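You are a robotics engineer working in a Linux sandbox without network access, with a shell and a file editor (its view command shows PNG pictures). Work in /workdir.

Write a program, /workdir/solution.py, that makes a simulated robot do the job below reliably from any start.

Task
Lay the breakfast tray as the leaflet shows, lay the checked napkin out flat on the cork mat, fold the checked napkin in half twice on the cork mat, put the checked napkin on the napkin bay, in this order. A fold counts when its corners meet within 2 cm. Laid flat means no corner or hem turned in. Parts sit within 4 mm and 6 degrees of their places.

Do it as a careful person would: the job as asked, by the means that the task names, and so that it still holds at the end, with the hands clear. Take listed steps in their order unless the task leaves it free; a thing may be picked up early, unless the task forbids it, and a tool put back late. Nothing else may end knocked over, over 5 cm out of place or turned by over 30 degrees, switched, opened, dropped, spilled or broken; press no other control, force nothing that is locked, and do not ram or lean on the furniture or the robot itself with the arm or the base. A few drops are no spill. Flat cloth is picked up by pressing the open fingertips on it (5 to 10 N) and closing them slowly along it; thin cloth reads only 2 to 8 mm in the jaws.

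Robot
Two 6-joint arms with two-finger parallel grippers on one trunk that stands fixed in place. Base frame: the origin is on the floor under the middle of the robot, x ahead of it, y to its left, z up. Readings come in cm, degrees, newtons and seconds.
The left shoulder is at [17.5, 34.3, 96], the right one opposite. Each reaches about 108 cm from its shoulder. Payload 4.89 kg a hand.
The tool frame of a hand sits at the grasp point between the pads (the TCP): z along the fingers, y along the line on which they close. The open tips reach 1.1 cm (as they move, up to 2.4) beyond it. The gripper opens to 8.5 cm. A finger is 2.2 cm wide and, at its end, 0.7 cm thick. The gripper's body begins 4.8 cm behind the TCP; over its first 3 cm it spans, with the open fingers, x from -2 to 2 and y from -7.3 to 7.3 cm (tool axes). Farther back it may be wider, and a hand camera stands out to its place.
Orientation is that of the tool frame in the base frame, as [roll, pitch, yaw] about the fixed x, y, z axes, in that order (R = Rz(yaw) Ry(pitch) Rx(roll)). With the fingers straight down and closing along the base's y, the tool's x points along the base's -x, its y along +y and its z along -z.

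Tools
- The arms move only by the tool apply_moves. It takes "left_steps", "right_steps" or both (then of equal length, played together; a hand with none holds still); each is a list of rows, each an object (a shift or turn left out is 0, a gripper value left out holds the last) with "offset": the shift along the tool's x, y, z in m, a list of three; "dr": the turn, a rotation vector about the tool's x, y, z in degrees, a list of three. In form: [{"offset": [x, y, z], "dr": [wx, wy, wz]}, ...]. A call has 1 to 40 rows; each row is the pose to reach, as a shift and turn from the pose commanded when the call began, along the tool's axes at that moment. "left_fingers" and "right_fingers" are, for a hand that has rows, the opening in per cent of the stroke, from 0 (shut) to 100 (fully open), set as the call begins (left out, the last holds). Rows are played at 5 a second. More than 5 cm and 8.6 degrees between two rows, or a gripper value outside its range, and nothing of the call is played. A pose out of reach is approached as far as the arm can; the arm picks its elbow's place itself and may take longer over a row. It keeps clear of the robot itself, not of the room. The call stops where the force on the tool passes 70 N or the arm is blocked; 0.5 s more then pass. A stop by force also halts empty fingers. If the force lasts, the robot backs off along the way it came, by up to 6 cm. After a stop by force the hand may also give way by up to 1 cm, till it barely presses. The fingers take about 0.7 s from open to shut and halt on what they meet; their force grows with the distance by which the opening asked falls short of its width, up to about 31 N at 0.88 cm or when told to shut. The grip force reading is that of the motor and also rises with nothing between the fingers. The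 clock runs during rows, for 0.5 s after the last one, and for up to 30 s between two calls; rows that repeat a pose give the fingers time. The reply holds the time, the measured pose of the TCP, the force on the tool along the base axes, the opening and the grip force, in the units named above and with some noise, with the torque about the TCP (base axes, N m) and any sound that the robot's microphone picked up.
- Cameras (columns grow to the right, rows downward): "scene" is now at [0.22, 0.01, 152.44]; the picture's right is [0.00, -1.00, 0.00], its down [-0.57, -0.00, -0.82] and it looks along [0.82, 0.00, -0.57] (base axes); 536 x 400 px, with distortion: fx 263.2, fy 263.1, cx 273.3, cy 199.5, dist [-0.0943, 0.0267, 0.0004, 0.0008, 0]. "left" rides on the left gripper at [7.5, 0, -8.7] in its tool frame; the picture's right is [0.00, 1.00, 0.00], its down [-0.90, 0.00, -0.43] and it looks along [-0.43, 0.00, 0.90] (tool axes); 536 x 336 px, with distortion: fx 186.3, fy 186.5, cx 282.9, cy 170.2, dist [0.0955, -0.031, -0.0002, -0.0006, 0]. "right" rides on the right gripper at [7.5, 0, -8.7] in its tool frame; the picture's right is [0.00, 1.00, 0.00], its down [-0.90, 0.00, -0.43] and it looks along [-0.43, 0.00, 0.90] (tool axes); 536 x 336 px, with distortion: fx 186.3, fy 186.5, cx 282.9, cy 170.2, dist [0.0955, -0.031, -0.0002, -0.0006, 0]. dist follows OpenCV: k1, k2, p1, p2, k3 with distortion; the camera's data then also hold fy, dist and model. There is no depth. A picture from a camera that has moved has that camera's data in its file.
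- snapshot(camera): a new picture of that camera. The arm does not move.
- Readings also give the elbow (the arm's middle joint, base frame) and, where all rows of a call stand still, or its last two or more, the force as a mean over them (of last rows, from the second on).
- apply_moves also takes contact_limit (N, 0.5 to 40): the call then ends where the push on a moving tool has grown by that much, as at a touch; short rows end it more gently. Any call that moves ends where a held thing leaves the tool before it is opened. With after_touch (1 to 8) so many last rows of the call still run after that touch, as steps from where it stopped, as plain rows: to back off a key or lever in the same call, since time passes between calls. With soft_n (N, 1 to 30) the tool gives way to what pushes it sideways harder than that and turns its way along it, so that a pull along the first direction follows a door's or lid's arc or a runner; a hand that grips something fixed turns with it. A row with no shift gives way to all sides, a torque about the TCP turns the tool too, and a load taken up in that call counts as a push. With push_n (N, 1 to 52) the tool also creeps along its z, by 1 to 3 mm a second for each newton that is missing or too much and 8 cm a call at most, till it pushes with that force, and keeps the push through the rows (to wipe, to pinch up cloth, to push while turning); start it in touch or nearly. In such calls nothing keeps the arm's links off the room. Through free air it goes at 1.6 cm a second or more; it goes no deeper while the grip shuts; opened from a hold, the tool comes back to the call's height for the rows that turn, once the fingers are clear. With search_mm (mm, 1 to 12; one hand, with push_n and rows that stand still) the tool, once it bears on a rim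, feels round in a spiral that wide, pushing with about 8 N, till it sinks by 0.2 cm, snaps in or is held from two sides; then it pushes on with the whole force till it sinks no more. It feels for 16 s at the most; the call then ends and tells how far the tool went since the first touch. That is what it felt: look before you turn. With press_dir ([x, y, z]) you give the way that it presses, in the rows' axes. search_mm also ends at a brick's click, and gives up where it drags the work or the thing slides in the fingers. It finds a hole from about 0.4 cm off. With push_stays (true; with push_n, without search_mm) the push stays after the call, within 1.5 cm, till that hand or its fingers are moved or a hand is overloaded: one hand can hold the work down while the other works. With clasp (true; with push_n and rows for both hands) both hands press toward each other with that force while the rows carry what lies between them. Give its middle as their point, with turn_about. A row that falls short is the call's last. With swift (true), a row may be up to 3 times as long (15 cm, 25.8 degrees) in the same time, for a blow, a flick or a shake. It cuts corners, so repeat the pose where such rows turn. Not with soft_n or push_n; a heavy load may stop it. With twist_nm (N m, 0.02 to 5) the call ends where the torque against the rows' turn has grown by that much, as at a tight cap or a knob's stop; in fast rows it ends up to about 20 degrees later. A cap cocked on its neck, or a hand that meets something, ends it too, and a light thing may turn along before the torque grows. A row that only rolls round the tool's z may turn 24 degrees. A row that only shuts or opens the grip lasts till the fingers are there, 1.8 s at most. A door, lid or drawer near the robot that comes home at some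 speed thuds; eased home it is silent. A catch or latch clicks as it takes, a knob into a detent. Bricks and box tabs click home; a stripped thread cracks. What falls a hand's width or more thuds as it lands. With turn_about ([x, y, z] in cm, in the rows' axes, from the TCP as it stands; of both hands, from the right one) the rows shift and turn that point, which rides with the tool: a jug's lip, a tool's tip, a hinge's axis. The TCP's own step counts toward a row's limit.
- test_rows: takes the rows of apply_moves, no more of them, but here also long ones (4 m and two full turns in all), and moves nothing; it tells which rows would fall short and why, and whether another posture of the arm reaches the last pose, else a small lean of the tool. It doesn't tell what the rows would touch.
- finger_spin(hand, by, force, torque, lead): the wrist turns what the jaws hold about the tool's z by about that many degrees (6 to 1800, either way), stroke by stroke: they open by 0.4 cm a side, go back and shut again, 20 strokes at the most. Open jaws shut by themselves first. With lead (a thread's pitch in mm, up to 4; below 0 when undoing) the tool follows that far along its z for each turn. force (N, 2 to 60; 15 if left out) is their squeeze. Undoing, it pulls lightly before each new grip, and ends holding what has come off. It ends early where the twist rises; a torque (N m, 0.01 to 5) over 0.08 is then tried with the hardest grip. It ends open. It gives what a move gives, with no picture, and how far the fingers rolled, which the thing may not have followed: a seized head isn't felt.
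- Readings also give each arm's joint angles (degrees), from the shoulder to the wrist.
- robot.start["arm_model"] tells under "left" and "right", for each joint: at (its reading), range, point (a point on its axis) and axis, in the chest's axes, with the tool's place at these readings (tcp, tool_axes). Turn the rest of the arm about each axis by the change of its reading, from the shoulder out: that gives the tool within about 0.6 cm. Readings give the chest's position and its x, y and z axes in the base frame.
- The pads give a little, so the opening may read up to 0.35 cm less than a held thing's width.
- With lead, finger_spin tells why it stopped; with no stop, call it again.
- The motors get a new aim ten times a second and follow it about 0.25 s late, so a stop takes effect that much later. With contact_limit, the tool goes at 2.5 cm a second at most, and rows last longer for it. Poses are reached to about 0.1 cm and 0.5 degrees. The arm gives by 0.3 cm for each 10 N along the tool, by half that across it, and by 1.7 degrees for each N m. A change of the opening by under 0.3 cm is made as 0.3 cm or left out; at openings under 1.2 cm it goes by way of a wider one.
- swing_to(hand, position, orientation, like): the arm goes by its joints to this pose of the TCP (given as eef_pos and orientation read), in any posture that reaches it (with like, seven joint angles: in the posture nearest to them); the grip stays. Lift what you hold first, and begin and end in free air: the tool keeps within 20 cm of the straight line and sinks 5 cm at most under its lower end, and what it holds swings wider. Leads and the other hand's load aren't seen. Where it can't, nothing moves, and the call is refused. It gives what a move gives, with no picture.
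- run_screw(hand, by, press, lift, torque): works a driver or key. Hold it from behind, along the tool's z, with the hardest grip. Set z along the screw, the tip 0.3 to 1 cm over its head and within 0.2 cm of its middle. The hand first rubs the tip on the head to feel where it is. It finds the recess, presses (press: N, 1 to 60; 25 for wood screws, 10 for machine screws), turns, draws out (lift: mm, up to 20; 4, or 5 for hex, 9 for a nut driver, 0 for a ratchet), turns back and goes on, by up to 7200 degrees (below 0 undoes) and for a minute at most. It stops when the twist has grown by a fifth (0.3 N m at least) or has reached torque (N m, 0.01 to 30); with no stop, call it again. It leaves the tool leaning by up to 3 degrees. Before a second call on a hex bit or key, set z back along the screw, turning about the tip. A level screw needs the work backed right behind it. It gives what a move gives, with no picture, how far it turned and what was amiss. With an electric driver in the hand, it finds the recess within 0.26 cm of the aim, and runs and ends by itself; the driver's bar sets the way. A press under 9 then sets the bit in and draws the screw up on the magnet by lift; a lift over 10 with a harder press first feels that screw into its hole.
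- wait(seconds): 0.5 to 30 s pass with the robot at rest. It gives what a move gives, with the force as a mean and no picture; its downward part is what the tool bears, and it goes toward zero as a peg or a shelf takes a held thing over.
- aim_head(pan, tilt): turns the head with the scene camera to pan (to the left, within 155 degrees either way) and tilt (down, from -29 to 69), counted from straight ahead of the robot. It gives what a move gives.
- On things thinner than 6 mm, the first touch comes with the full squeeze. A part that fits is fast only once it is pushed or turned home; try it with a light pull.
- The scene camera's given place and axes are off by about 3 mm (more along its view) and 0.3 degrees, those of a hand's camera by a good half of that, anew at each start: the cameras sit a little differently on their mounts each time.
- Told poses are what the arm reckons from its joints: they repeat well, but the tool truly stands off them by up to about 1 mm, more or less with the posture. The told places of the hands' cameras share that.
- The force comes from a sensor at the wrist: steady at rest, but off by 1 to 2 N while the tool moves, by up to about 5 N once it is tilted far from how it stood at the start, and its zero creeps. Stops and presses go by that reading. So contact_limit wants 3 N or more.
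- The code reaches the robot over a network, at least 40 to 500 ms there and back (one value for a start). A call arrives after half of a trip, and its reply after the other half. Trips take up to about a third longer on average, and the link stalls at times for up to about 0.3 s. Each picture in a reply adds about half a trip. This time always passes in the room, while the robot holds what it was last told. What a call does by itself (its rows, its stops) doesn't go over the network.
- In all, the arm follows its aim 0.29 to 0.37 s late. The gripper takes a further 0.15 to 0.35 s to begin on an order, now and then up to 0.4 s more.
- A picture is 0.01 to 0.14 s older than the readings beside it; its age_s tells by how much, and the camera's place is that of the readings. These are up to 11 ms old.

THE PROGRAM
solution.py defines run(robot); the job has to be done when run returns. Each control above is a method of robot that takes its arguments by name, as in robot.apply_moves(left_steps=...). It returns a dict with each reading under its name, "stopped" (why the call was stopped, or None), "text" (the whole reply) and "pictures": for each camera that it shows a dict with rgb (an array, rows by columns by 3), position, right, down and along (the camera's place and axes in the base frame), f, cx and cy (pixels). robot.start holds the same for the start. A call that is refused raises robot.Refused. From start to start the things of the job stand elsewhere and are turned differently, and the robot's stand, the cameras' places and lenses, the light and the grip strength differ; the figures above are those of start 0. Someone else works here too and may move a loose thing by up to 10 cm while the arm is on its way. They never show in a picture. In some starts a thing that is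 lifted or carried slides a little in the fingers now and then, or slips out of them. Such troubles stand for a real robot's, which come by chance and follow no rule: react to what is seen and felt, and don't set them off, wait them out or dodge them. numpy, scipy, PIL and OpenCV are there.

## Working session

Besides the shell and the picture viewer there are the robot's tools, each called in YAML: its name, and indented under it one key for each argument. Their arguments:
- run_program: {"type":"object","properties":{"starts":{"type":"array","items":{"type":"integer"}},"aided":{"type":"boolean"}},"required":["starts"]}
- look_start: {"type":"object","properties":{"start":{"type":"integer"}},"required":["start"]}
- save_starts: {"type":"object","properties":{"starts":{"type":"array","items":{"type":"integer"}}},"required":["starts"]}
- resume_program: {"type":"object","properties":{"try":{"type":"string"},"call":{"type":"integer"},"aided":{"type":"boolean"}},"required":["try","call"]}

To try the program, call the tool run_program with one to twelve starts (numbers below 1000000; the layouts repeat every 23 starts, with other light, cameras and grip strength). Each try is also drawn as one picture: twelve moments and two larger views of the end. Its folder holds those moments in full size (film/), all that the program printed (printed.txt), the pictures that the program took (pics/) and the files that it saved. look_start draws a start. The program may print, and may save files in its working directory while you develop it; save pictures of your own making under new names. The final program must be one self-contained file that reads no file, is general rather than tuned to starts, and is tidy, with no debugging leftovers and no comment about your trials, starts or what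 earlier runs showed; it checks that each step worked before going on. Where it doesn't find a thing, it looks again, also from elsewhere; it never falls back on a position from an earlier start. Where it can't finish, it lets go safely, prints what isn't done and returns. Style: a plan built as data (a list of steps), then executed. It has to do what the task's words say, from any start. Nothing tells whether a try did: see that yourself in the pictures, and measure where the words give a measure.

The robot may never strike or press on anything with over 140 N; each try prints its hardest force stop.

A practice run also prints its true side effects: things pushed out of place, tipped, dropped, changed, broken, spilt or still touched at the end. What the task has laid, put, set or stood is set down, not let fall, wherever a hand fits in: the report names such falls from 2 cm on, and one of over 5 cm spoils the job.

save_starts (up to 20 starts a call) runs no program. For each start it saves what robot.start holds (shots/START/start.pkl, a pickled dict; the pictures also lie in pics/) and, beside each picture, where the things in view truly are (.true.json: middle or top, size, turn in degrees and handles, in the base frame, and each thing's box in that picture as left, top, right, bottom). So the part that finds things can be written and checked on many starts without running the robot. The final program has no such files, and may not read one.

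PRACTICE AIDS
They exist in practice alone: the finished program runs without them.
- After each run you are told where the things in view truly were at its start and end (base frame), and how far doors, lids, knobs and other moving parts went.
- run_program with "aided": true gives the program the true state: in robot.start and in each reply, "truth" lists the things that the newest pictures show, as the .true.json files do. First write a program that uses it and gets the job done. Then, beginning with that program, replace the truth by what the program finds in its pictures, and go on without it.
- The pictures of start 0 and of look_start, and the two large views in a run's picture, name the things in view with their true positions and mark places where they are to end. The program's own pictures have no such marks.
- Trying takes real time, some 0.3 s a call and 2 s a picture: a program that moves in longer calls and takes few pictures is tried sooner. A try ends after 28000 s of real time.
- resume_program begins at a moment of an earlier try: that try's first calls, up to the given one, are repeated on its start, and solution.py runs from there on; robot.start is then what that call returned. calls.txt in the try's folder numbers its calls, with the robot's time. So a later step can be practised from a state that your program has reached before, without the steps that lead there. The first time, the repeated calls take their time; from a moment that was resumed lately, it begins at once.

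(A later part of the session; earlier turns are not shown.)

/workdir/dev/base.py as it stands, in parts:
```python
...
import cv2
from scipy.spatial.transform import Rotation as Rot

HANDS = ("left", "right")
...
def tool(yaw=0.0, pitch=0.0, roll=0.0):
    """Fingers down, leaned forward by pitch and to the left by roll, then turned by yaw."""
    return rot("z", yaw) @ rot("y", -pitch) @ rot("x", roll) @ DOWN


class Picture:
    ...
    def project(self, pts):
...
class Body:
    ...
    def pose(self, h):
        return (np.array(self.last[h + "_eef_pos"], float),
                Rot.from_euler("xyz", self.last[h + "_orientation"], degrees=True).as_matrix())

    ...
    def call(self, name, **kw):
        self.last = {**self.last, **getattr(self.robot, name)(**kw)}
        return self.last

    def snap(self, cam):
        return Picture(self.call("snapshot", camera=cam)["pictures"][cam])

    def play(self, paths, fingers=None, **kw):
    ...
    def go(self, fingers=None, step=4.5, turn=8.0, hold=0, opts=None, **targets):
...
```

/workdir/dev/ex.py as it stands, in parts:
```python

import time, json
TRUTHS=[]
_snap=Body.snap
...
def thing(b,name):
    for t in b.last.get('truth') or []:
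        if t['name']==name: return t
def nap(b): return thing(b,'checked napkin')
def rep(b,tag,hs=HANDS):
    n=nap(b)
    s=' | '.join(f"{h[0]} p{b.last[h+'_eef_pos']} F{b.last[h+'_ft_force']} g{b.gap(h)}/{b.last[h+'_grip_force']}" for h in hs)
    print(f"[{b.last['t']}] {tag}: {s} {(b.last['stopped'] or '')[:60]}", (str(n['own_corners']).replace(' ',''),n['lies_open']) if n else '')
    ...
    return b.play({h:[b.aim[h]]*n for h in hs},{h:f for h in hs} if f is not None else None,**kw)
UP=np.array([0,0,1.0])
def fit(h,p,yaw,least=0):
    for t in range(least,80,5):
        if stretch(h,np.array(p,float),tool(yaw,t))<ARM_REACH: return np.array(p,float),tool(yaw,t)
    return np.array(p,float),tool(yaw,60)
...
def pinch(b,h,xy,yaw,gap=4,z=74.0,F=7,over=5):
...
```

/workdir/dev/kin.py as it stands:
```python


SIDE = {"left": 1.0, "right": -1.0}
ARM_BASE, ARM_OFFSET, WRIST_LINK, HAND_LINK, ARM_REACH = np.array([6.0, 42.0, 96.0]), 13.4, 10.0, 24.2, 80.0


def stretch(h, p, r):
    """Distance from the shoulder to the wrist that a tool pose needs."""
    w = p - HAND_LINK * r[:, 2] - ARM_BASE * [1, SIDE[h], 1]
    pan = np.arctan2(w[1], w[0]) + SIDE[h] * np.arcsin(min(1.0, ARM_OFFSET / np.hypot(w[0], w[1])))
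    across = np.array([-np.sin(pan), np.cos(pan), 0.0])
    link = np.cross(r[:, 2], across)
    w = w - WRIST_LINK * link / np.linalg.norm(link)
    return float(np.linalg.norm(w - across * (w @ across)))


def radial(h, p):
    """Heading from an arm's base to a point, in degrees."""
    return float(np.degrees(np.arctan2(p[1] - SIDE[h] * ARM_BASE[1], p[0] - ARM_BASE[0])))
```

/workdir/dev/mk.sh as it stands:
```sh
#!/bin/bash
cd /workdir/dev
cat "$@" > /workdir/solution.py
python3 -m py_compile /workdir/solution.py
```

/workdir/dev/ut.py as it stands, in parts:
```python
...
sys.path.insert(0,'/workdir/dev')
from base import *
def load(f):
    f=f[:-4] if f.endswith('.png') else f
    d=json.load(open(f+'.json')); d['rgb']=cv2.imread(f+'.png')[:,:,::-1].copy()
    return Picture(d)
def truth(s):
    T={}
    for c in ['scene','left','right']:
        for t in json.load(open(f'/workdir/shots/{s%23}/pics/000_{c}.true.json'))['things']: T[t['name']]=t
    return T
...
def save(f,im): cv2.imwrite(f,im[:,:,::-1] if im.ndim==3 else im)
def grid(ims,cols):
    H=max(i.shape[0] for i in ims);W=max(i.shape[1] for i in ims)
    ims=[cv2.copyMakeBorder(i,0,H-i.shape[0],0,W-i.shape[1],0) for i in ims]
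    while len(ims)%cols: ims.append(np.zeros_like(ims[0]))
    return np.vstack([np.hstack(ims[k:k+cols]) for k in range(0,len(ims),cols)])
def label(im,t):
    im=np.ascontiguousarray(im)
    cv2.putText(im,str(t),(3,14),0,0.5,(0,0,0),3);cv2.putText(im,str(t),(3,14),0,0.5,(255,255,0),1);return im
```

View /workdir/tmp/a.png

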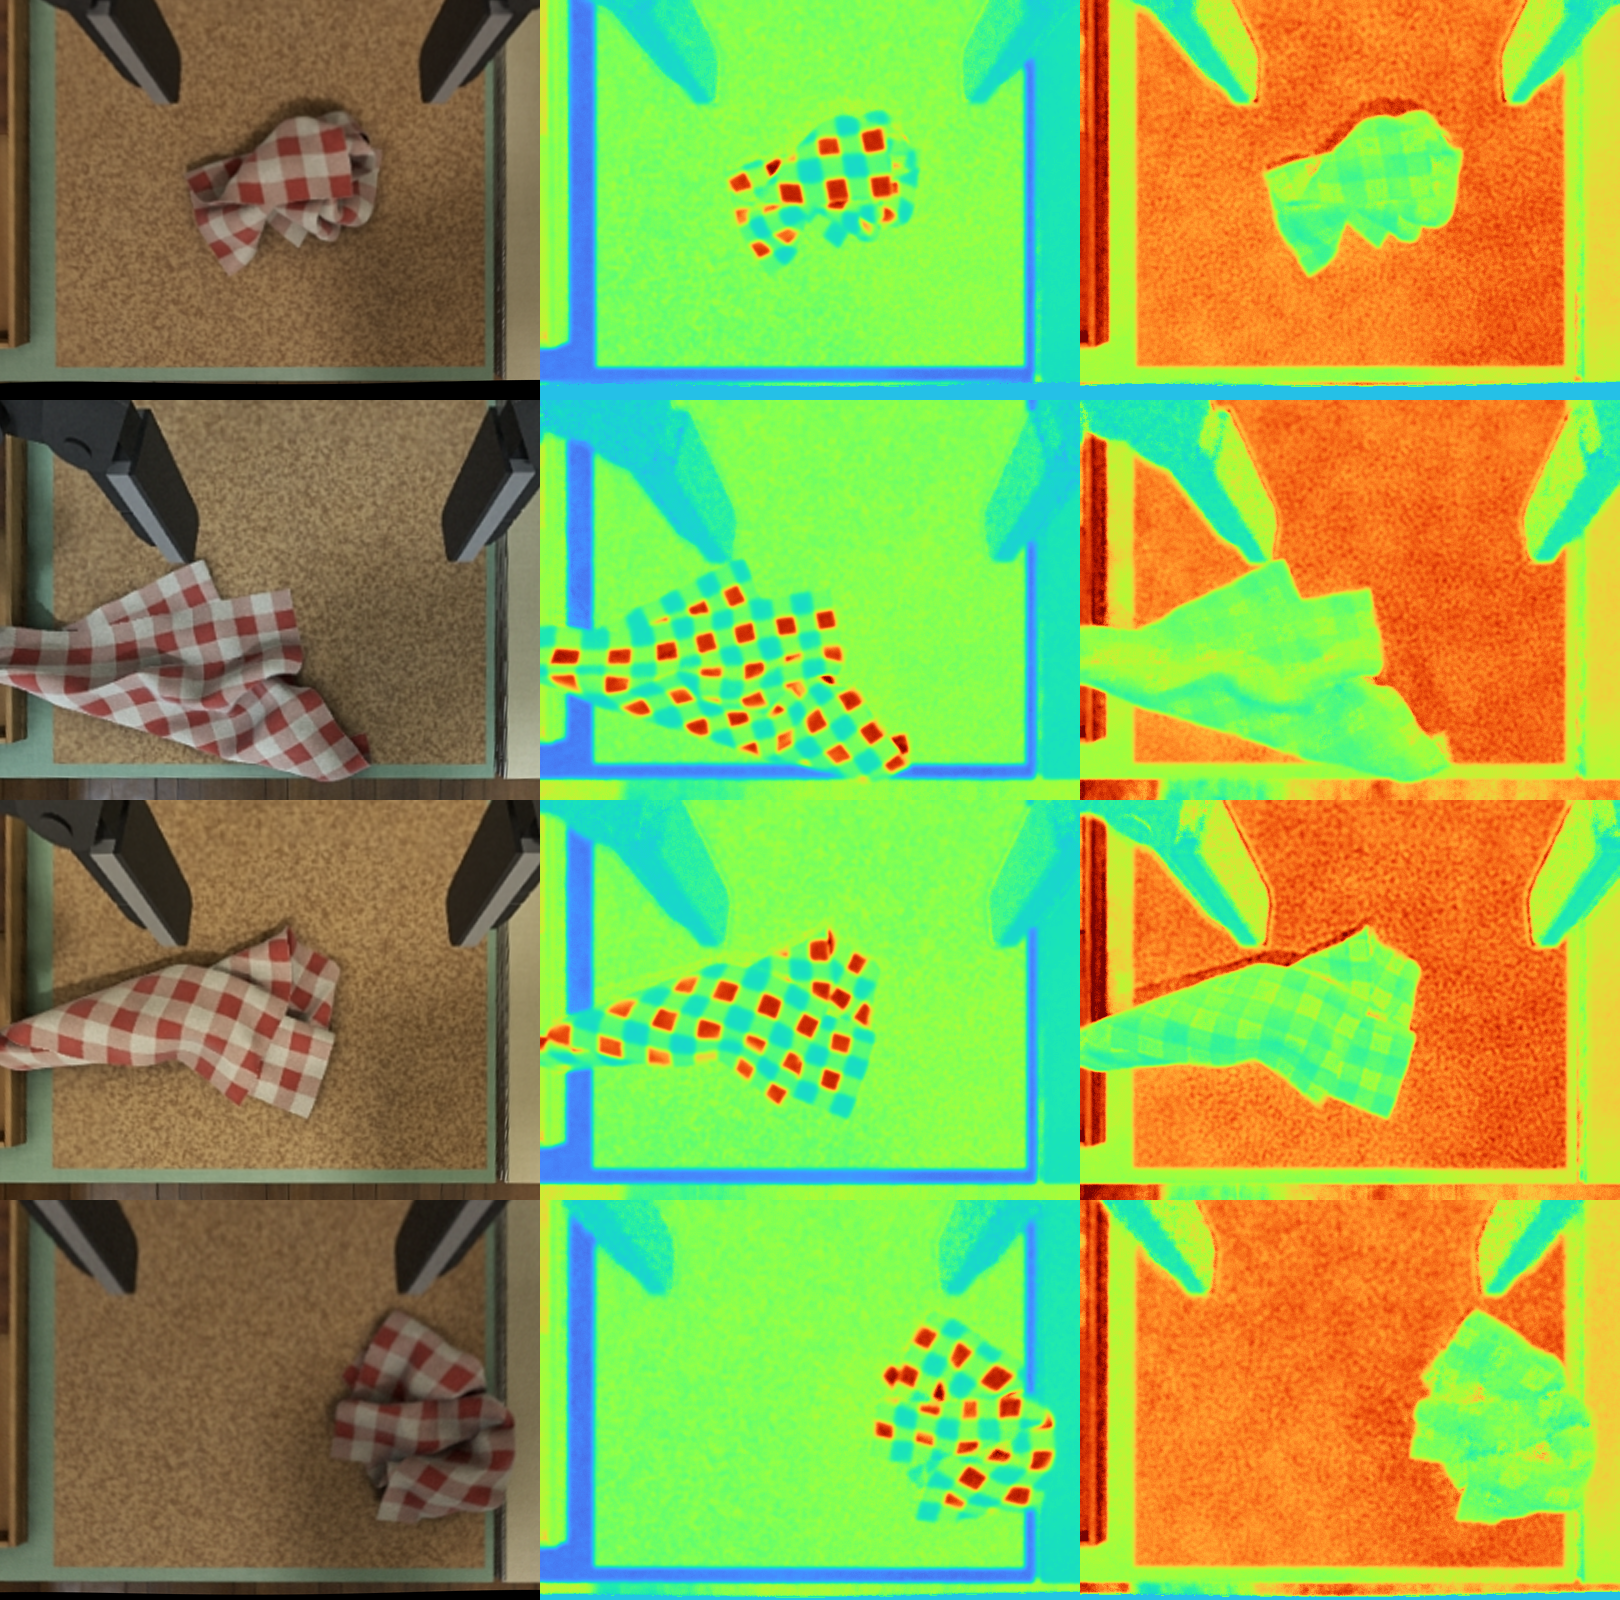

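```bash
cd /workdir/dev; cat > vis.py <<'EOF'


TABLE_Z, MAT_HALF, NAPKIN, CHECK = 74.0, 21.5, 30.0, 2.5
UP = np.array([0.0, 0.0, 1.0])


def unit(deg):
    return np.stack([np.cos(np.radians(deg)), np.sin(np.radians(deg))], -1)


def heading(v):
    return float(np.degrees(np.arctan2(v[1], v[0])))


def ramp(v, lo, hi):
    return np.clip((v - lo) / (hi - lo), 0, 1)


def hand_blocks(gap):
    """Convex blocks, in the tool frame, that cover the fingers and the gripper's body."""
    def block(*levels):
        return np.array([[sx * x, y, z] for x, y0, y1, z in levels for sx in (-1, 1) for y in (y0, y1)])
    g, tip = gap / 2, 2.6 - 1.3 * (gap / 8.5) ** 2
    finger = [block((1.3, g - 0.2, g + 1.0, tip), (1.4, g - 0.2, g + 2.0, tip - 4.0)),
              block((2.1, g + 0.2, g + 3.2, tip - 3.6), (2.1, 0.6, 5.0 + 0.6 * g, -6.5), (2.1, 0.6, 5.5, -9.0))]
    return finger + [f * [1, -1, 1] for f in finger] + [block((3.6, -4.5, 4.5, -5.2), (4.0, -4.5, 4.5, -9.0))]


def free_pixels(pic, hands):
    """Mask of the pixels that no gripper covers; hands holds (position, axes, opening)."""
    free = np.ones(pic.rgb.shape[:2], np.uint8)
    free[:2], free[-2:], free[:, :2], free[:, -2:] = 0, 0, 0, 0
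    mix = np.linspace(0, 1, 7)[:, None, None, None]
    for p, r, gap in hands:
        own = np.linalg.norm(pic.pos - p - r @ [7.5, 0, -8.7]) < 1.5
        wrist = np.array([[x, y, z] for x in (-5, 10) for y in (-5, 5) for z in (-7.0, -30.0)])
        for block in hand_blocks(gap) + ([] if own else [wrist]):
            pts = (block[:, None] * mix + block[None] * (1 - mix)).reshape(-1, 3)
            px = pic.project(p + pts @ r.T)
            px = px[px[:, 0] > -999]
            if len(px) > 2:
                cv2.fillConvexPoly(free, cv2.convexHull(px.astype(np.int32)), 0)
    return free


class TopView:
    """A picture redrawn as a map of a level plane: rows along x, columns along y."""

    def __init__(self, pic, centre, half, z=TABLE_Z, res=0.1):
        self.pic, self.res, self.origin = pic, res, np.asarray(centre, float)[:2] - half
        steps = np.arange(0, 2 * half, res)
        self.xy = self.origin + np.stack(np.meshgrid(steps, steps, indexing="ij"), -1)
        px = pic.project(np.dstack([self.xy, np.full(self.xy.shape[:2], z)])).astype(np.float32)
        self.rgb = cv2.remap(pic.rgb, px[..., 0], px[..., 1], cv2.INTER_LINEAR)
        self.seen = cv2.remap(pic.free, px[..., 0], px[..., 1], cv2.INTER_NEAREST) > 0
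        log = np.log(cv2.GaussianBlur(self.rgb.astype(np.float32), (0, 0), 0.1 / res) + 5)
        self.red, self.yellow, self.light = log[..., 0] - log[..., 1], log[..., 1] - log[..., 2], log.mean(-1)

    def at(self, layer, xy):
        ij = (np.asarray(xy) - self.origin) / self.res
        return ndimage.map_coordinates(layer, [ij[..., 0], ij[..., 1]], order=1, mode="nearest", output=float)

    def square(self, centre, half):
        return (np.abs(self.xy - np.asarray(centre)[:2]) < half).all(-1)

    def outline(self, mask):
        found = cv2.findContours(mask.astype(np.uint8), cv2.RETR_EXTERNAL, cv2.CHAIN_APPROX_NONE)[0]
        return self.origin + max(found, key=cv2.contourArea)[:, 0, ::-1] * self.res


class Corner:
    def __init__(self, tip, edges, kind, score, clean):
        self.tip, self.edges, self.kind, self.score, self.clean = tip, edges, kind, score, clean
        inward = (edges / np.linalg.norm(edges, axis=1, keepdims=True)).sum(0)
        self.inward = inward / np.linalg.norm(inward)


class ClothView(TopView):
    """The napkin on the cork mat: its outline, its checks and its free corners."""

    def __init__(self, pic, mat, centre=None, half=30.0, res=0.1):
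        super().__init__(pic, mat if centre is None else centre, half, res=res)
        on_mat = self.square(mat, MAT_HALF - 0.5)
        ground = on_mat & self.seen
        self.cloth = np.zeros_like(ground)
        self.area = 0.0
        if ground.sum() < 500:
            return
        cork = ground & (self.yellow > np.percentile(self.yellow[ground], 92) - 0.17)
        self.red -= np.median(self.red[cork])
        self.yellow -= np.median(self.yellow[cork])
        self.light -= np.median(self.light[cork])
        self.cover = np.where(on_mat, ramp(self.yellow, -0.08, -0.26),
                              ramp(self.yellow, -0.22, -0.31) * ramp(self.red, -0.42, -0.33))
        self.cover = np.maximum(self.cover, ramp(self.red, 0.25, 0.4) * (self.yellow < -0.05)) * self.seen
        solid = ndimage.binary_opening(self.cover > 0.5, iterations=int(round(0.2 / res)))
        labels, n = ndimage.label(solid)
        reds = ndimage.sum((self.red > 0.35) & self.square(mat, MAT_HALF + 1), labels, np.arange(1, n + 1)) * res ** 2
        if n and reds.max() > 1.0:
            near = ndimage.binary_dilation(labels == 1 + np.argmax(reds), iterations=int(round(0.3 / res)))
            self.cloth = ndimage.binary_fill_holes(near & (self.cover > 0.5))
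            self.area = self.cloth.sum() * res ** 2
            self.middle = self.xy[self.cloth].mean(0)
        inside = np.where(ndimage.binary_erosion(self.cloth), 1.0, self.cover * ndimage.binary_dilation(self.cloth))
        white, red = ramp(self.red, -0.07, -0.19), ramp(self.red, 0.15, 0.35)
        self.tones = [white * inside, (1 - white - red) * inside, red * inside]
        self.bare = np.where(self.seen, 1 - inside, 0.4)

    def peaks(self, span=1.5, widest=128.0):
        """Sharp points of the outline, each with the headings of its two sides."""
        if not self.area:
            return []
        line = ndimage.gaussian_filter1d(self.outline(self.cloth), 0.1 / self.res, axis=0, mode="wrap")
        k = int(span / self.res / 1.15)
        back, ahead = np.roll(line, k, 0) - line, np.roll(line, -k, 0) - line
        cos = (back * ahead).sum(1) / (np.linalg.norm(back, axis=1) * np.linalg.norm(ahead, axis=1) + 1e-9)
        cos[self.at(self.cloth.astype(float), line + (back + ahead) / 3) < 0.5] = -1
        best = (cos == ndimage.maximum_filter1d(cos, k + 1, mode="wrap")) & (cos > np.cos(np.radians(widest)))
        return [(line[i], heading(back[i] * 1.0), heading(ahead[i] * 1.0)) for i in np.flatnonzero(best)]

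    def corners(self):
        """Fits the pattern of a corner (two by two checks with bare ground around) to every peak."""
        ticks = (np.arange(2)[:, None] + [0.15, 0.5, 0.85]).ravel()
        inner = np.stack(np.meshgrid(ticks, ticks), -1).reshape(-1, 2)
        rim = np.array([[s, t] for s in np.r_[-0.2, ticks] for t in (-0.14, -0.35)])
        outer = np.vstack([rim, rim[:, ::-1]])
        w_in, w_out = np.exp(-0.45 * inner.sum(1)), np.exp(-0.7 * outer.max(1))
        odd = inner.astype(int)
        patterns = [(odd[:, 0] ^ i) + (odd[:, 1] ^ j) for i in (0, 1) for j in (0, 1)]

        def rate(q):
            edges = CHECK * q[:, 4:6, None] * unit(q[:, 2:4])
            at_in, at_out = (q[:, None, :2] + pts @ edges for pts in (inner, outer))
            tones = np.stack([self.at(t, at_in) for t in self.tones])
            match = np.stack([tones[p, :, np.arange(len(p))].T @ w_in for p in patterns]) / w_in.sum()
            bare = self.at(self.bare, at_out) @ w_out / w_out.sum()
            skew = np.abs(np.cos(np.radians(q[:, 2] - q[:, 3])))
            strain = ((q[:, 4:6] - 1) ** 2).sum(1) + 0.6 * skew ** 2
            return match.max(0) * bare - 0.45 * strain, match.argmax(0), bare, edges

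        rng = np.random.default_rng(0)
        found = []
        for tip, one, two in self.peaks():
            q = np.r_[tip, one, two, 1, 1]
            for spread in (1, 1, 0.7, 0.5, 0.3, 0.2):
                tries = np.vstack([q, q + rng.normal(size=(90, 6)) * spread * [0.12, 0.12, 6, 6, 0.08, 0.08]])
                score, kind, bare, edges = rate(tries)
                i = np.argmax(score)
                q = tries[i]
            found.append(Corner(q[:2], edges[i], (0, 1, 1, 2)[kind[i]], score[i], bare[i]))
        found.sort(key=lambda c: -c.score)
        return [c for i, c in enumerate(found) if all(np.linalg.norm(c.tip - d.tip) > 1.5 for d in found[:i])]
EOF
sed -i 's/^from scipy.spatial.transform import Rotation as Rot/from scipy import ndimage, optimize\nfrom scipy.spatial.transform import Rotation as Rot/' base.py
python3 - <<'EOF'
s=open('base.py').read()
s=s.replace('''        return Picture(self.call("snapshot", camera=cam)["pictures"][cam])
''','''        pic = Picture(self.call("snapshot", camera=cam)["pictures"][cam])
        pic.free = free_pixels(pic, [self.pose(h) + (self.gap(h),) for h in HANDS])
        return pic
''')
open('base.py','w').write(s)
s=open('ut.py').read()
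s=s.replace("from base import *\n","for _m in os.environ.get('MODS','base kin vis').split(): exec(compile(open(f'/workdir/dev/{_m}.py').read(),_m,'exec'))\n")
s+='''
def runpics(d,cams=('left','right')):
    """pictures of a run with their logged truth"""
    fs=[f for f in sorted(glob.glob(d+'/pics/*.png')) if '/000_' not in f]
    T=json.load(open(d+'/truths.json'))
    for f,t in zip(fs,T):
        if t['cam'] not in cams: continue
        p=load(f)
        p.free=free_pixels(p,[(np.array(t['pose'][h][:3]),Rot.from_euler('xyz',t['pose'][h][3:],degrees=True).as_matrix(),t['gap'][h]) for h in HANDS])
        p.f=f;p.t=t;p.T={x['name']:x for x in t['truth'] or []}
        p.start=int(d.rstrip('/').split('start')[-1].split('_')[0]); p.M=np.array(truth(p.start)['napkin bay']['top'])+[8.4,-34.5,-.6]
        yield p
def draw(v,cs=(),tr=None,crop=None,name=''):
    im=np.clip(v.rgb.astype(float)*1.35,0,255).astype(np.uint8); im[~v.seen]=im[~v.seen]//2+np.array([0,0,60],np.uint8)
    im=np.ascontiguousarray(im[::-1,::-1]); n=im.shape[0]
    P=lambda xy: tuple(int(round(n-1-k)) for k in ((np.array(xy[:2])-v.origin)/v.res)[::-1])
    if getattr(v,'area',0): cv2.polylines(im,[np.array([P(x) for x in v.outline(v.cloth)])],True,(0,255,255),1)
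    for k,c in enumerate(tr or []): cv2.circle(im,P(c),7,(0,90,255),2 if c[2]<74.5 else 1)
    for c in cs:
        if c.score<0.35: continue
        col=(0,255,0) if c.score>0.65 else (255,255,0)
        for e in c.edges: cv2.line(im,P(c.tip),P(c.tip+2*e),col,1)
        q=np.array(P(c.tip-2.2*c.inward))-[14,-4]
        cv2.putText(im,f"{'WPR'[c.kind]}{c.score*100:.0f}",tuple(int(x) for x in q),0,0.5,(0,0,0),3)
        cv2.putText(im,f"{'WPR'[c.kind]}{c.score*100:.0f}",tuple(int(x) for x in q),0,0.5,col,1)
    if crop and getattr(v,'area',0):
        cx,cy=P(v.middle); h=int(crop/v.res); im=cv2.copyMakeBorder(im,h,h,h,h,0)[cy:cy+2*h,cx:cx+2*h]
    return label(im,name)
'''
open('ut.py','w').write(s)
EOF
python3 -c "
from ut import *
import time
ims=[]
for s in range(6):
  for p in runpics(f'../runs/007_start{s}',['right']):
    t=time.time();v=ClothView(p,p.M);cs=v.corners();dt=time.time()-t
    ims.append(draw(v,cs,p.T['checked napkin']['own_corners'],19,f'{s} {v.area:.0f}'))
print(dt)
save('../tmp/a.png',cv2.resize(grid(ims,6),None,fx=.75,fy=.75,interpolation=cv2.INTER_AREA))
"
```

```text
0.13968825340270996
```

View /workdir/tmp/a.png

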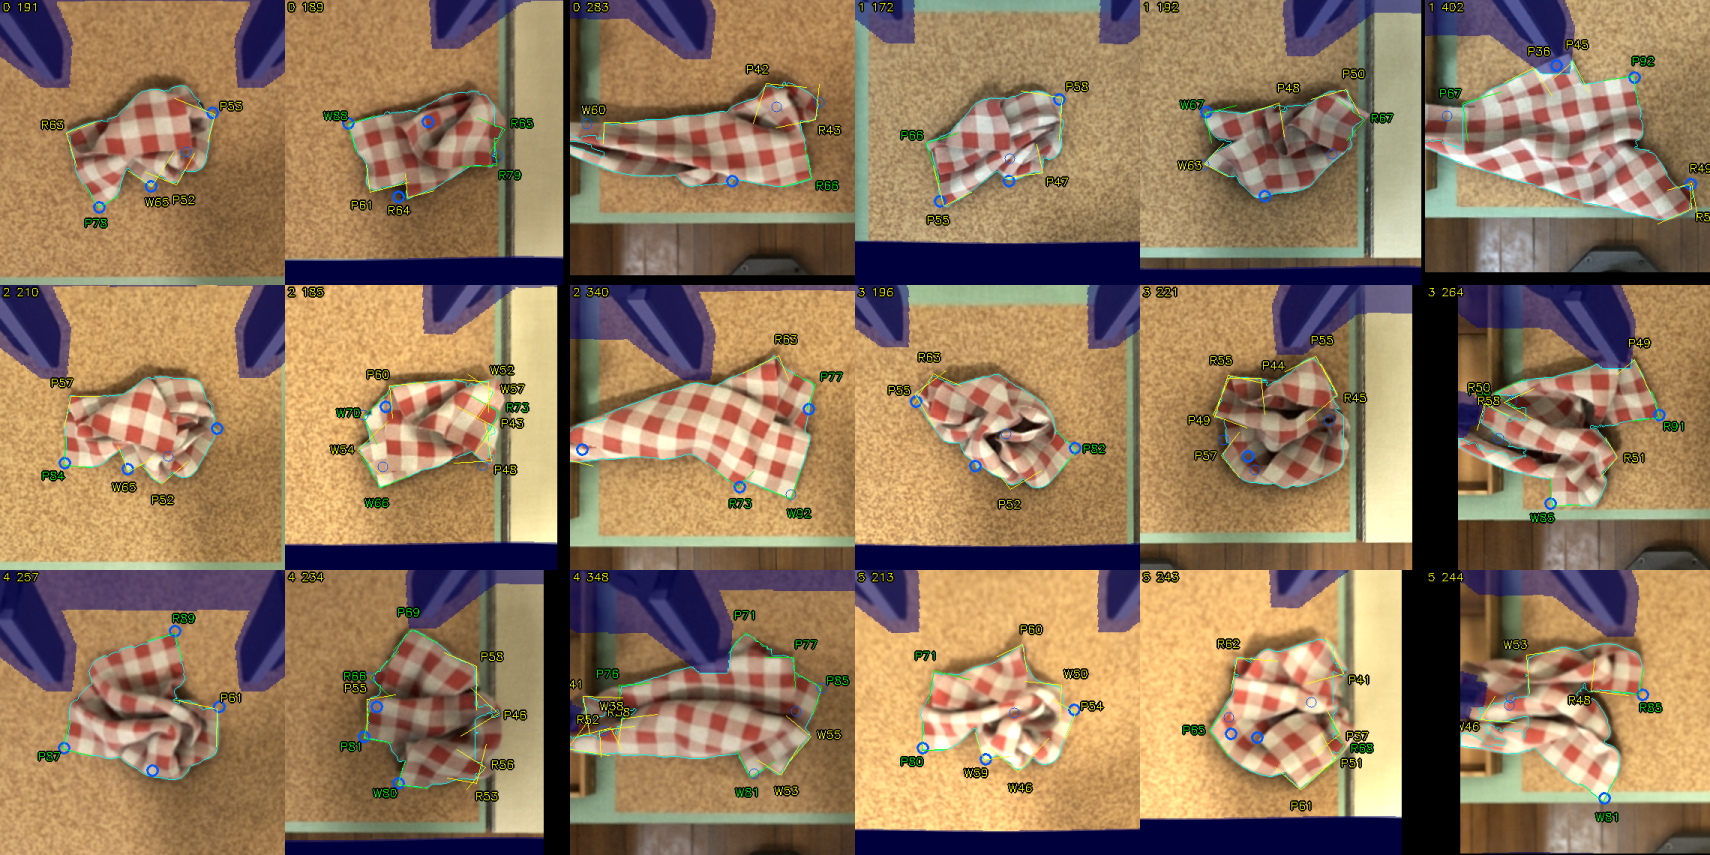

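```bash
cd /workdir/dev; python3 - <<'EOF'
s=open('ex.py').read()
s=s.replace("import time, json\n","import time, json, builtins\n_LOG=open('log.txt','w')\ndef print(*a): builtins.print(*a,file=_LOG,flush=True)\n")
s=s.replace("UP=np.array([0,0,1.0])\n","")
s+='''
CAM=np.array([7.5,0,-8.7])
def view_pose(h,target,dist,yaw=None):
    target=np.r_[target[:2],TABLE_Z]
    if yaw is None: yaw=radial(h,target)*0.7
    for pitch in range(-10,50,5):
        R=tool(yaw,pitch); p=target-dist*tool(yaw,pitch+9.5)[:,2]-R@CAM
        if stretch(h,p,R)<ARM_REACH: break
    return p,R
def matof(b):
    return np.array(thing(b,'napkin bay')['top'])+[8.4,-34.5,-0.6]
'''
open('ex.py','w').write(s)
EOF
cat > e4.py <<'EOF'

def run(robot):
    b = Body(robot); t=time.time()
    M=matof(b); c=np.array(nap(b)['centre'])
    park=([55,M[1]+42,100],tool(0,0))
    b.go(left=park,right=view_pose('right',c,24)); v=ClothView(b.snap('right'),M); cs=v.corners()
    C=np.array(nap(b)['own_corners'])
    k=cs[0]; print('corner',k.tip,k.score,np.linalg.norm(C[:,:2]-k.tip,axis=1).min())
    k=next((k for k in cs if np.linalg.norm(C[:,:2]-k.tip,axis=1).min()<1),k)
    b.go(right=view_pose('right',k.tip+2*k.inward,16)); b.snap('right')
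    pinch(b,'right',k.tip+1.2*k.inward,heading(k.inward)-90,gap=3.5); b.snap('right')
    b.go(right=(b.aim['right'][0]+10*UP,b.aim['right'][1]))
    F=lambda dx,dy,z,yaw: fit('right',[M[0]+dx,M[1]+dy,z],yaw)
    for var,yaw in [(1,50),(2,0),(1,-30),(2,80),(1,10),(2,40)]:
        if var==1:
            b.go(left=park,right=[F(-12,4,112,(yaw+20)/2),F(-29,17,116,yaw),F(-29,17,104,yaw)],hold=2)
            b.go(right=[F(-12,4,90,yaw),F(10,-15,80,yaw)],step=3.5)
            tg=M+[-8,2,0]
        else:
            b.go(left=park,right=[F(-8,0,110,(yaw+20)/2),F(-8,20,119,yaw)],hold=3)
            b.go(right=[F(-8,12,114,yaw),F(-8,-8,92,yaw),F(-8,-23,80,yaw)],step=3.5)
            tg=M+[-8,6,0]
        b.go(left=view_pose('left',tg,31)); b.snap('left'); rep(b,f'V{var} {yaw}',['right'])
    print(time.time()-t)
EOF
./mk.sh base.py kin.py vis.py ex.py e4.py
```

```text
(no output)
```

run_program:
  starts: [6,7,8,9,10,11,12,13]
  aided: true

```text
start 6: the program ran to its end; ended at 88 s after 34 calls; force stops 0; side effects: bt napkin is still touched; picture: runs/008_start6/film.png
truly, at the start (base frame, cm): juice glass middle [102.6, 48.8, 78.2], turned 6.0 degrees; salt shaker middle [98.3, 41.8, 77.6], turned 6.0 degrees; marmalade pot middle [92.1, 47.9, 76.6], turned 6.0 degrees; egg cup middle [82.0, 47.1, 76.3], turned 6.0 degrees; marmalade pot lid middle [87.3, 41.4, 75.8], turned 6.0 degrees; boiled egg middle [75.8, 40.4, 77.5], turned 6.0 degrees; checked napkin middle [87.2, -10.1, 75.9], its own corners [[80.8, -7.4, 74.1], [88.0, -18.9, 74.3], [84.6, -14.7, 78.1], [81.0, 1.2, 74.1]], 20% lying open; napkin bay top [81.6, 22.5, 74.6], turned -90.0 degrees
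truly, at the end (base frame, cm): checked napkin middle [80.7, -16.7, 75.0], its own corners [[72.1, -12.2, 74.1], [84.1, 1.7, 74.1], [83.1, -16.1, 74.1], [82.2, -34.8, 77.1]], 54% lying open; cork mat top [90.0, -12.0, 74.0], turned -90.0 degrees; napkin bay top [81.6, 22.5, 74.6], turned -90.0 degrees; breakfast tray middle [90.0, 22.5, 74.9], turned -90.0 degrees; crank tray middle [104.0, -12.5, 50.6], turned -90.0 degrees

start 7: the program ran to its end; ended at 88 s after 34 calls; force stops 0; side effects: bt napkin is still touched; picture: runs/008_start7/film.png
truly, at the start (base frame, cm): juice glass middle [100.3, 40.7, 78.2], turned -10.0 degrees; salt shaker middle [94.3, 35.2, 77.6], turned -10.0 degrees; marmalade pot middle [90.0, 42.7, 76.6], turned -10.0 degrees; egg cup middle [80.0, 44.8, 76.3], turned -10.0 degrees; marmalade pot lid middle [83.6, 37.9, 75.8], turned -10.0 degrees; boiled egg middle [72.3, 40.0, 77.5], turned -10.0 degrees; checked napkin middle [92.3, -18.9, 76.2], its own corners [[86.8, -18.8, 74.1], [96.8, -26.9, 74.4], [91.0, -24.7, 77.2], [86.3, -8.1, 74.1]], 18% lying open; cork mat top [85.0, -17.0, 74.0], turned -90.0 degrees; napkin bay top [76.6, 17.5, 74.6], turned -90.0 degrees
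truly, at the end (base frame, cm): checked napkin middle [74.0, -21.9, 75.1], its own corners [[68.5, -18.2, 74.1], [74.2, -2.9, 74.1], [78.5, -19.4, 74.1], [77.2, -39.7, 77.2]], 48% lying open; cork mat top [85.0, -17.0, 74.0], turned -90.0 degrees; napkin bay top [76.6, 17.5, 74.6], turned -90.0 degrees; breakfast tray middle [85.0, 17.5, 74.9], turned -90.0 degrees; crank tray middle [99.0, -17.5, 50.6], turned -90.0 degrees

start 8: the program ran to its end; ended at 102 s after 34 calls; force stops 0; side effects: bt napkin is still touched; picture: runs/008_start8/film.png
truly, at the start (base frame, cm): juice glass middle [98.4, 44.1, 78.2], turned -2.0 degrees; salt shaker middle [93.2, 37.8, 77.6], turned -2.0 degrees; marmalade pot middle [87.9, 44.7, 76.6], turned -2.0 degrees; egg cup middle [77.7, 45.3, 76.3], turned -2.0 degrees; marmalade pot lid middle [77.6, 38.3, 75.8], turned -101.0 degrees; boiled egg middle [70.8, 39.5, 77.5], turned -2.0 degrees; checked napkin middle [91.2, -9.9, 76.0], its own corners [[84.8, -6.7, 74.1], [91.5, -18.5, 74.2], [102.7, -15.4, 74.1], [87.1, 2.2, 74.1]], 26% lying open; cork mat top [85.0, -12.0, 74.0], turned -90.0 degrees; napkin bay top [76.6, 22.5, 74.6], turned -90.0 degrees
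truly, at the end (base frame, cm): checked napkin middle [77.7, -15.7, 74.6], its own corners [[81.9, 5.6, 74.1], [70.5, -16.4, 74.1], [75.9, -35.8, 77.6], [82.6, -11.4, 74.4]], 46% lying open; cork mat top [85.0, -12.0, 74.0], turned -90.0 degrees; napkin bay top [76.6, 22.5, 74.6], turned -90.0 degrees; breakfast tray middle [85.0, 22.5, 74.9], turned -90.0 degrees; crank tray middle [99.0, -12.5, 50.6], turned -90.0 degrees

start 9: the program ran to its end; ended at 100 s after 34 calls; force stops 0; side effects: bt napkin is still touched; picture: runs/008_start9/film.png
truly, at the start (base frame, cm): juice glass middle [97.6, 51.4, 78.2], turned -13.0 degrees; salt shaker middle [91.2, 46.2, 77.6], turned -13.0 degrees; marmalade pot middle [87.4, 54.0, 76.6], turned -13.0 degrees; egg cup middle [79.3, 56.4, 76.3], turned -4.0 degrees; marmalade pot lid middle [80.7, 49.5, 75.8], turned -13.0 degrees; boiled egg middle [69.6, 52.4, 77.5], turned -13.0 degrees; checked napkin middle [83.7, 0.1, 76.0], its own corners [[78.2, 2.0, 74.1], [83.0, -9.4, 74.3], [80.9, -2.1, 79.2], [81.6, 12.4, 74.1]], 18% lying open; cork mat top [85.0, -7.0, 74.0], turned -90.0 degrees; napkin bay top [76.6, 27.5, 74.6], turned -90.0 degrees; breakfast tray middle [85.0, 27.5, 74.9], turned -90.0 degrees; crockery tray middle [83.9, 52.1, 75.0], turned -103.0 degrees
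truly, at the end (base frame, cm): checked napkin middle [75.4, -12.6, 74.8], its own corners [[70.0, -7.5, 74.1], [79.5, 4.9, 74.2], [81.6, -15.7, 74.1], [75.8, -30.7, 77.0]], 49% lying open; cork mat top [85.0, -7.0, 74.0], turned -90.0 degrees; napkin bay top [76.6, 27.5, 74.6], turned -90.0 degrees; breakfast tray middle [85.0, 27.5, 74.9], turned -90.0 degrees; crank tray middle [99.0, -7.5, 50.6], turned -90.0 degrees

start 10: the program ran to its end; ended at 90 s after 34 calls; force stops 0; side effects: bt napkin is still touched; picture: runs/008_start10/film.png
truly, at the start (base frame, cm): juice glass middle [97.9, 51.8, 78.2], turned -2.0 degrees; salt shaker middle [92.7, 45.5, 77.6], turned -2.0 degrees; marmalade pot middle [87.4, 52.3, 76.6], turned -2.0 degrees; egg cup middle [79.7, 54.7, 76.3], turned -128.0 degrees; marmalade pot lid middle [81.7, 46.6, 75.8], turned -2.0 degrees; boiled egg middle [70.2, 47.2, 77.5], turned -2.0 degrees; checked napkin middle [81.5, -1.9, 76.1], its own corners [[76.6, 2.0, 74.1], [81.9, -10.4, 74.2], [79.0, -3.0, 79.6], [78.6, 9.5, 74.1]], 17% lying open; cork mat top [85.0, -7.0, 74.0], turned -90.0 degrees; napkin bay top [76.6, 27.5, 74.6], turned -90.0 degrees
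truly, at the end (base frame, cm): checked napkin middle [78.3, -18.6, 75.3], its own corners [[73.8, -6.7, 74.7], [75.5, -21.0, 74.1], [86.0, -16.6, 74.1], [82.8, -10.4, 74.2]], 27% lying open; cork mat top [85.0, -7.0, 74.0], turned -90.0 degrees; napkin bay top [76.6, 27.5, 74.6], turned -90.0 degrees; breakfast tray middle [85.0, 27.5, 74.9], turned -90.0 degrees; crank tray middle [99.0, -7.5, 50.6], turned -90.0 degrees

start 11: the program ran to its end; ended at 91 s after 34 calls; force stops 0; side effects: bt napkin is still touched; picture: runs/008_start11/film.png
truly, at the start (base frame, cm): juice glass middle [97.5, 46.0, 78.2], turned 0.0 degrees; salt shaker middle [92.5, 39.5, 77.6], turned 0.0 degrees; marmalade pot middle [87.0, 46.2, 76.6], turned 0.0 degrees; egg cup middle [76.8, 46.5, 76.3], turned 0.0 degrees; marmalade pot lid middle [84.6, 39.7, 75.8], turned -177.0 degrees; boiled egg middle [70.0, 40.5, 77.5], turned 0.0 degrees; checked napkin middle [89.7, -10.0, 76.1], its own corners [[84.1, -10.3, 74.1], [93.7, -17.2, 74.3], [87.4, -14.0, 78.7], [81.4, -1.3, 74.1]], 17% lying open; cork mat top [85.0, -12.0, 74.0], turned -90.0 degrees; napkin bay top [76.6, 22.5, 74.6], turned -90.0 degrees
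truly, at the end (base frame, cm): checked napkin middle [75.0, -23.0, 75.1], its own corners [[78.0, -27.8, 74.4], [77.4, -15.7, 74.4], [75.6, -4.6, 74.9], [78.4, -22.6, 74.1]], 28% lying open; cork mat top [85.0, -12.0, 74.0], turned -90.0 degrees; napkin bay top [76.6, 22.5, 74.6], turned -90.0 degrees; breakfast tray middle [85.0, 22.5, 74.9], turned -90.0 degrees; crank tray middle [99.0, -12.5, 50.6], turned -90.0 degrees

start 12: the program ran to its end; ended at 91 s after 34 calls; force stops 0; side effects: bt napkin is still touched; picture: runs/008_start12/film.png
truly, at the start (base frame, cm): juice glass middle [98.3, 46.6, 78.2], turned -2.0 degrees; salt shaker middle [93.0, 40.4, 77.6], turned -2.0 degrees; marmalade pot middle [87.8, 47.3, 76.6], turned -2.0 degrees; egg cup middle [77.7, 48.0, 76.3], turned -2.0 degrees; marmalade pot lid middle [82.1, 41.6, 75.8], turned -2.0 degrees; boiled egg middle [70.6, 42.3, 77.5], turned -2.0 degrees; checked napkin middle [85.2, -8.5, 76.1], its own corners [[79.6, -5.0, 74.1], [85.5, -16.5, 74.1], [85.2, -8.3, 79.8], [81.5, 2.7, 74.1]], 18% lying open; cork mat top [85.0, -12.0, 74.0], turned -90.0 degrees; napkin bay top [76.6, 22.5, 74.6], turned -90.0 degrees
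truly, at the end (base frame, cm): checked napkin middle [74.4, -25.0, 75.3], its own corners [[77.7, -32.5, 79.7], [73.5, -16.6, 76.2], [64.1, -11.9, 74.4], [80.4, -19.9, 74.1]], 26% lying open; cork mat top [85.0, -12.0, 74.0], turned -90.0 degrees; napkin bay top [76.6, 22.5, 74.6], turned -90.0 degrees; breakfast tray middle [85.0, 22.5, 74.9], turned -90.0 degrees; crank tray middle [99.0, -12.5, 50.6], turned -90.0 degrees

start 13: the program ran to its end; ended at 98 s after 34 calls; force stops 0; side effects: none; picture: runs/008_start13/film.png
truly, at the start (base frame, cm): juice glass middle [98.3, 56.1, 78.2], turned 1.0 degrees; salt shaker middle [93.4, 49.5, 77.6], turned 1.0 degrees; marmalade pot middle [87.8, 56.1, 76.6], turned 1.0 degrees; egg cup middle [77.6, 56.3, 76.3], turned 1.0 degrees; marmalade pot lid middle [80.9, 48.6, 75.9], turned -132.0 degrees; boiled egg middle [70.9, 50.2, 77.5], turned 1.0 degrees; checked napkin middle [82.4, 3.3, 76.3], its own corners [[77.6, 3.1, 74.4], [86.3, -5.2, 74.3], [80.0, 0.6, 78.4], [76.8, 12.9, 74.1]], 16% lying open; cork mat top [85.0, -2.0, 74.0], turned -90.0 degrees; napkin bay top [76.6, 32.5, 74.6], turned -90.0 degrees; breakfast tray middle [85.0, 32.5, 74.9], turned -90.0 degrees; crockery tray middle [84.9, 53.4, 75.0], turned -89.0 degrees
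truly, at the end (base frame, cm): checked napkin middle [82.4, 4.4, 75.8], its own corners [[77.6, 2.6, 74.1], [86.1, -5.0, 74.3], [78.4, 7.4, 77.3], [76.0, 14.0, 74.1]], 18% lying open; cork mat top [85.0, -2.0, 74.0], turned -90.0 degrees; napkin bay top [76.6, 32.5, 74.6], turned -90.0 degrees; breakfast tray middle [85.0, 32.5, 74.9], turned -90.0 degrees; crank tray middle [99.0, -2.5, 50.6], turned -90.0 degrees
```

```bash
cd /workdir/dev; grep -h "corner\|SHORT\|shut" ../runs/008_*/log.txt | cut -c1-130; python3 -c "
from ut import *
ims=[]
for s in range(6,14):
  for k,p in enumerate(runpics(f'../runs/008_start{s}',['left'])):
    v=ClothView(p,p.M);cs=v.corners(); v.middle=p.M[:2]+[-5,3]
    ims.append(draw(v,cs,p.T['checked napkin']['own_corners'],21,f'{s}.{k} {v.area:.0f}'))
save('../tmp/a.png',cv2.resize(grid(ims,6),None,fx=.6,fy=.6,interpolation=cv2.INTER_AREA))
"
```

```text
corner [88.65225292 -5.35748441] 0.762533101827806 8.427329527793221
[12.5] shut: r p[81.73, -9.54, 76.73] F[1.5, 0.1, 7.1] g0.15/30.1  ('[[76.2,0.7,75.7],[82.5,-11.3,74.3],[79.2,-3.4,78.3],[79.2,8.2
corner [88.24419523  1.47549773] 0.7321755875552937 7.385553200085481
[14.8] shut: r p[84.99, -9.83, 76.7] F[-0.4, -0.7, 6.0] g0.15/25.0  ('[[83.9,-10.4,74.0],[94.7,-17.1,74.2],[85.4,-11.5,76.7],[77.9
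corner [79.52435745 -4.84702974] 0.5368466244349035 0.17065080081268952
[13.3] shut: r p[80.71, -5.37, 76.71] F[1.1, -0.6, 6.5] g0.17/38.8  ('[[79.0,-4.4,74.1],[85.0,-16.6,74.2],[86.5,-1.1,75.4],[81.7,2
corner [82.24848485 15.95557832] 0.7081440818914105 6.246802866139415
[13.7] shut: r p[77.55, 12.07, 76.69] F[0.5, 0.2, 6.5] g0.0/25.3  ('[[77.6,2.6,74.1],[86.1,-5.0,74.3],[78.4,7.3,77.3],[76.0,14.0,7
corner [ 93.64713536 -15.75192717] 0.7662049768529626 6.465330639973539
[12.8] shut: r p[81.73, 0.3, 76.5] F[1.0, -0.7, 7.2] g0.16/38.3  ('[[80.0,-8.3,74.1],[88.2,-18.5,74.3],[84.8,-13.8,78.2],[81.7,0.2
corner [86.18833231 -8.22013729] 0.8831087757909439 0.1640202413363647
[14.1] shut: r p[87.26, -8.97, 76.52] F[0.9, -0.3, 7.2] g0.2/35.7  ('[[86.8,-18.8,74.1],[96.8,-26.9,74.4],[91.4,-24.2,78.0],[87.3,
corner [102.78476249 -15.24998651] 0.891659619843239 0.17230416902573115
[15.3] shut: r p[101.85, -14.49, 76.62] F[-3.8, -1.1, 6.6] g0.17/30.4  ('[[84.8,-6.7,74.1],[91.5,-18.5,74.2],[101.8,-14.5,74.0],[8
corner [81.47902453 12.21590175] 0.7568185251956614 0.2202889736112125
[14.7] shut: r p[82.88, 11.56, 76.64] F[1.1, -1.5, 7.5] g0.17/31.1  ('[[78.2,1.9,74.1],[83.0,-9.3,74.3],[87.2,8.4,76.3],[82.1,11.1
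```

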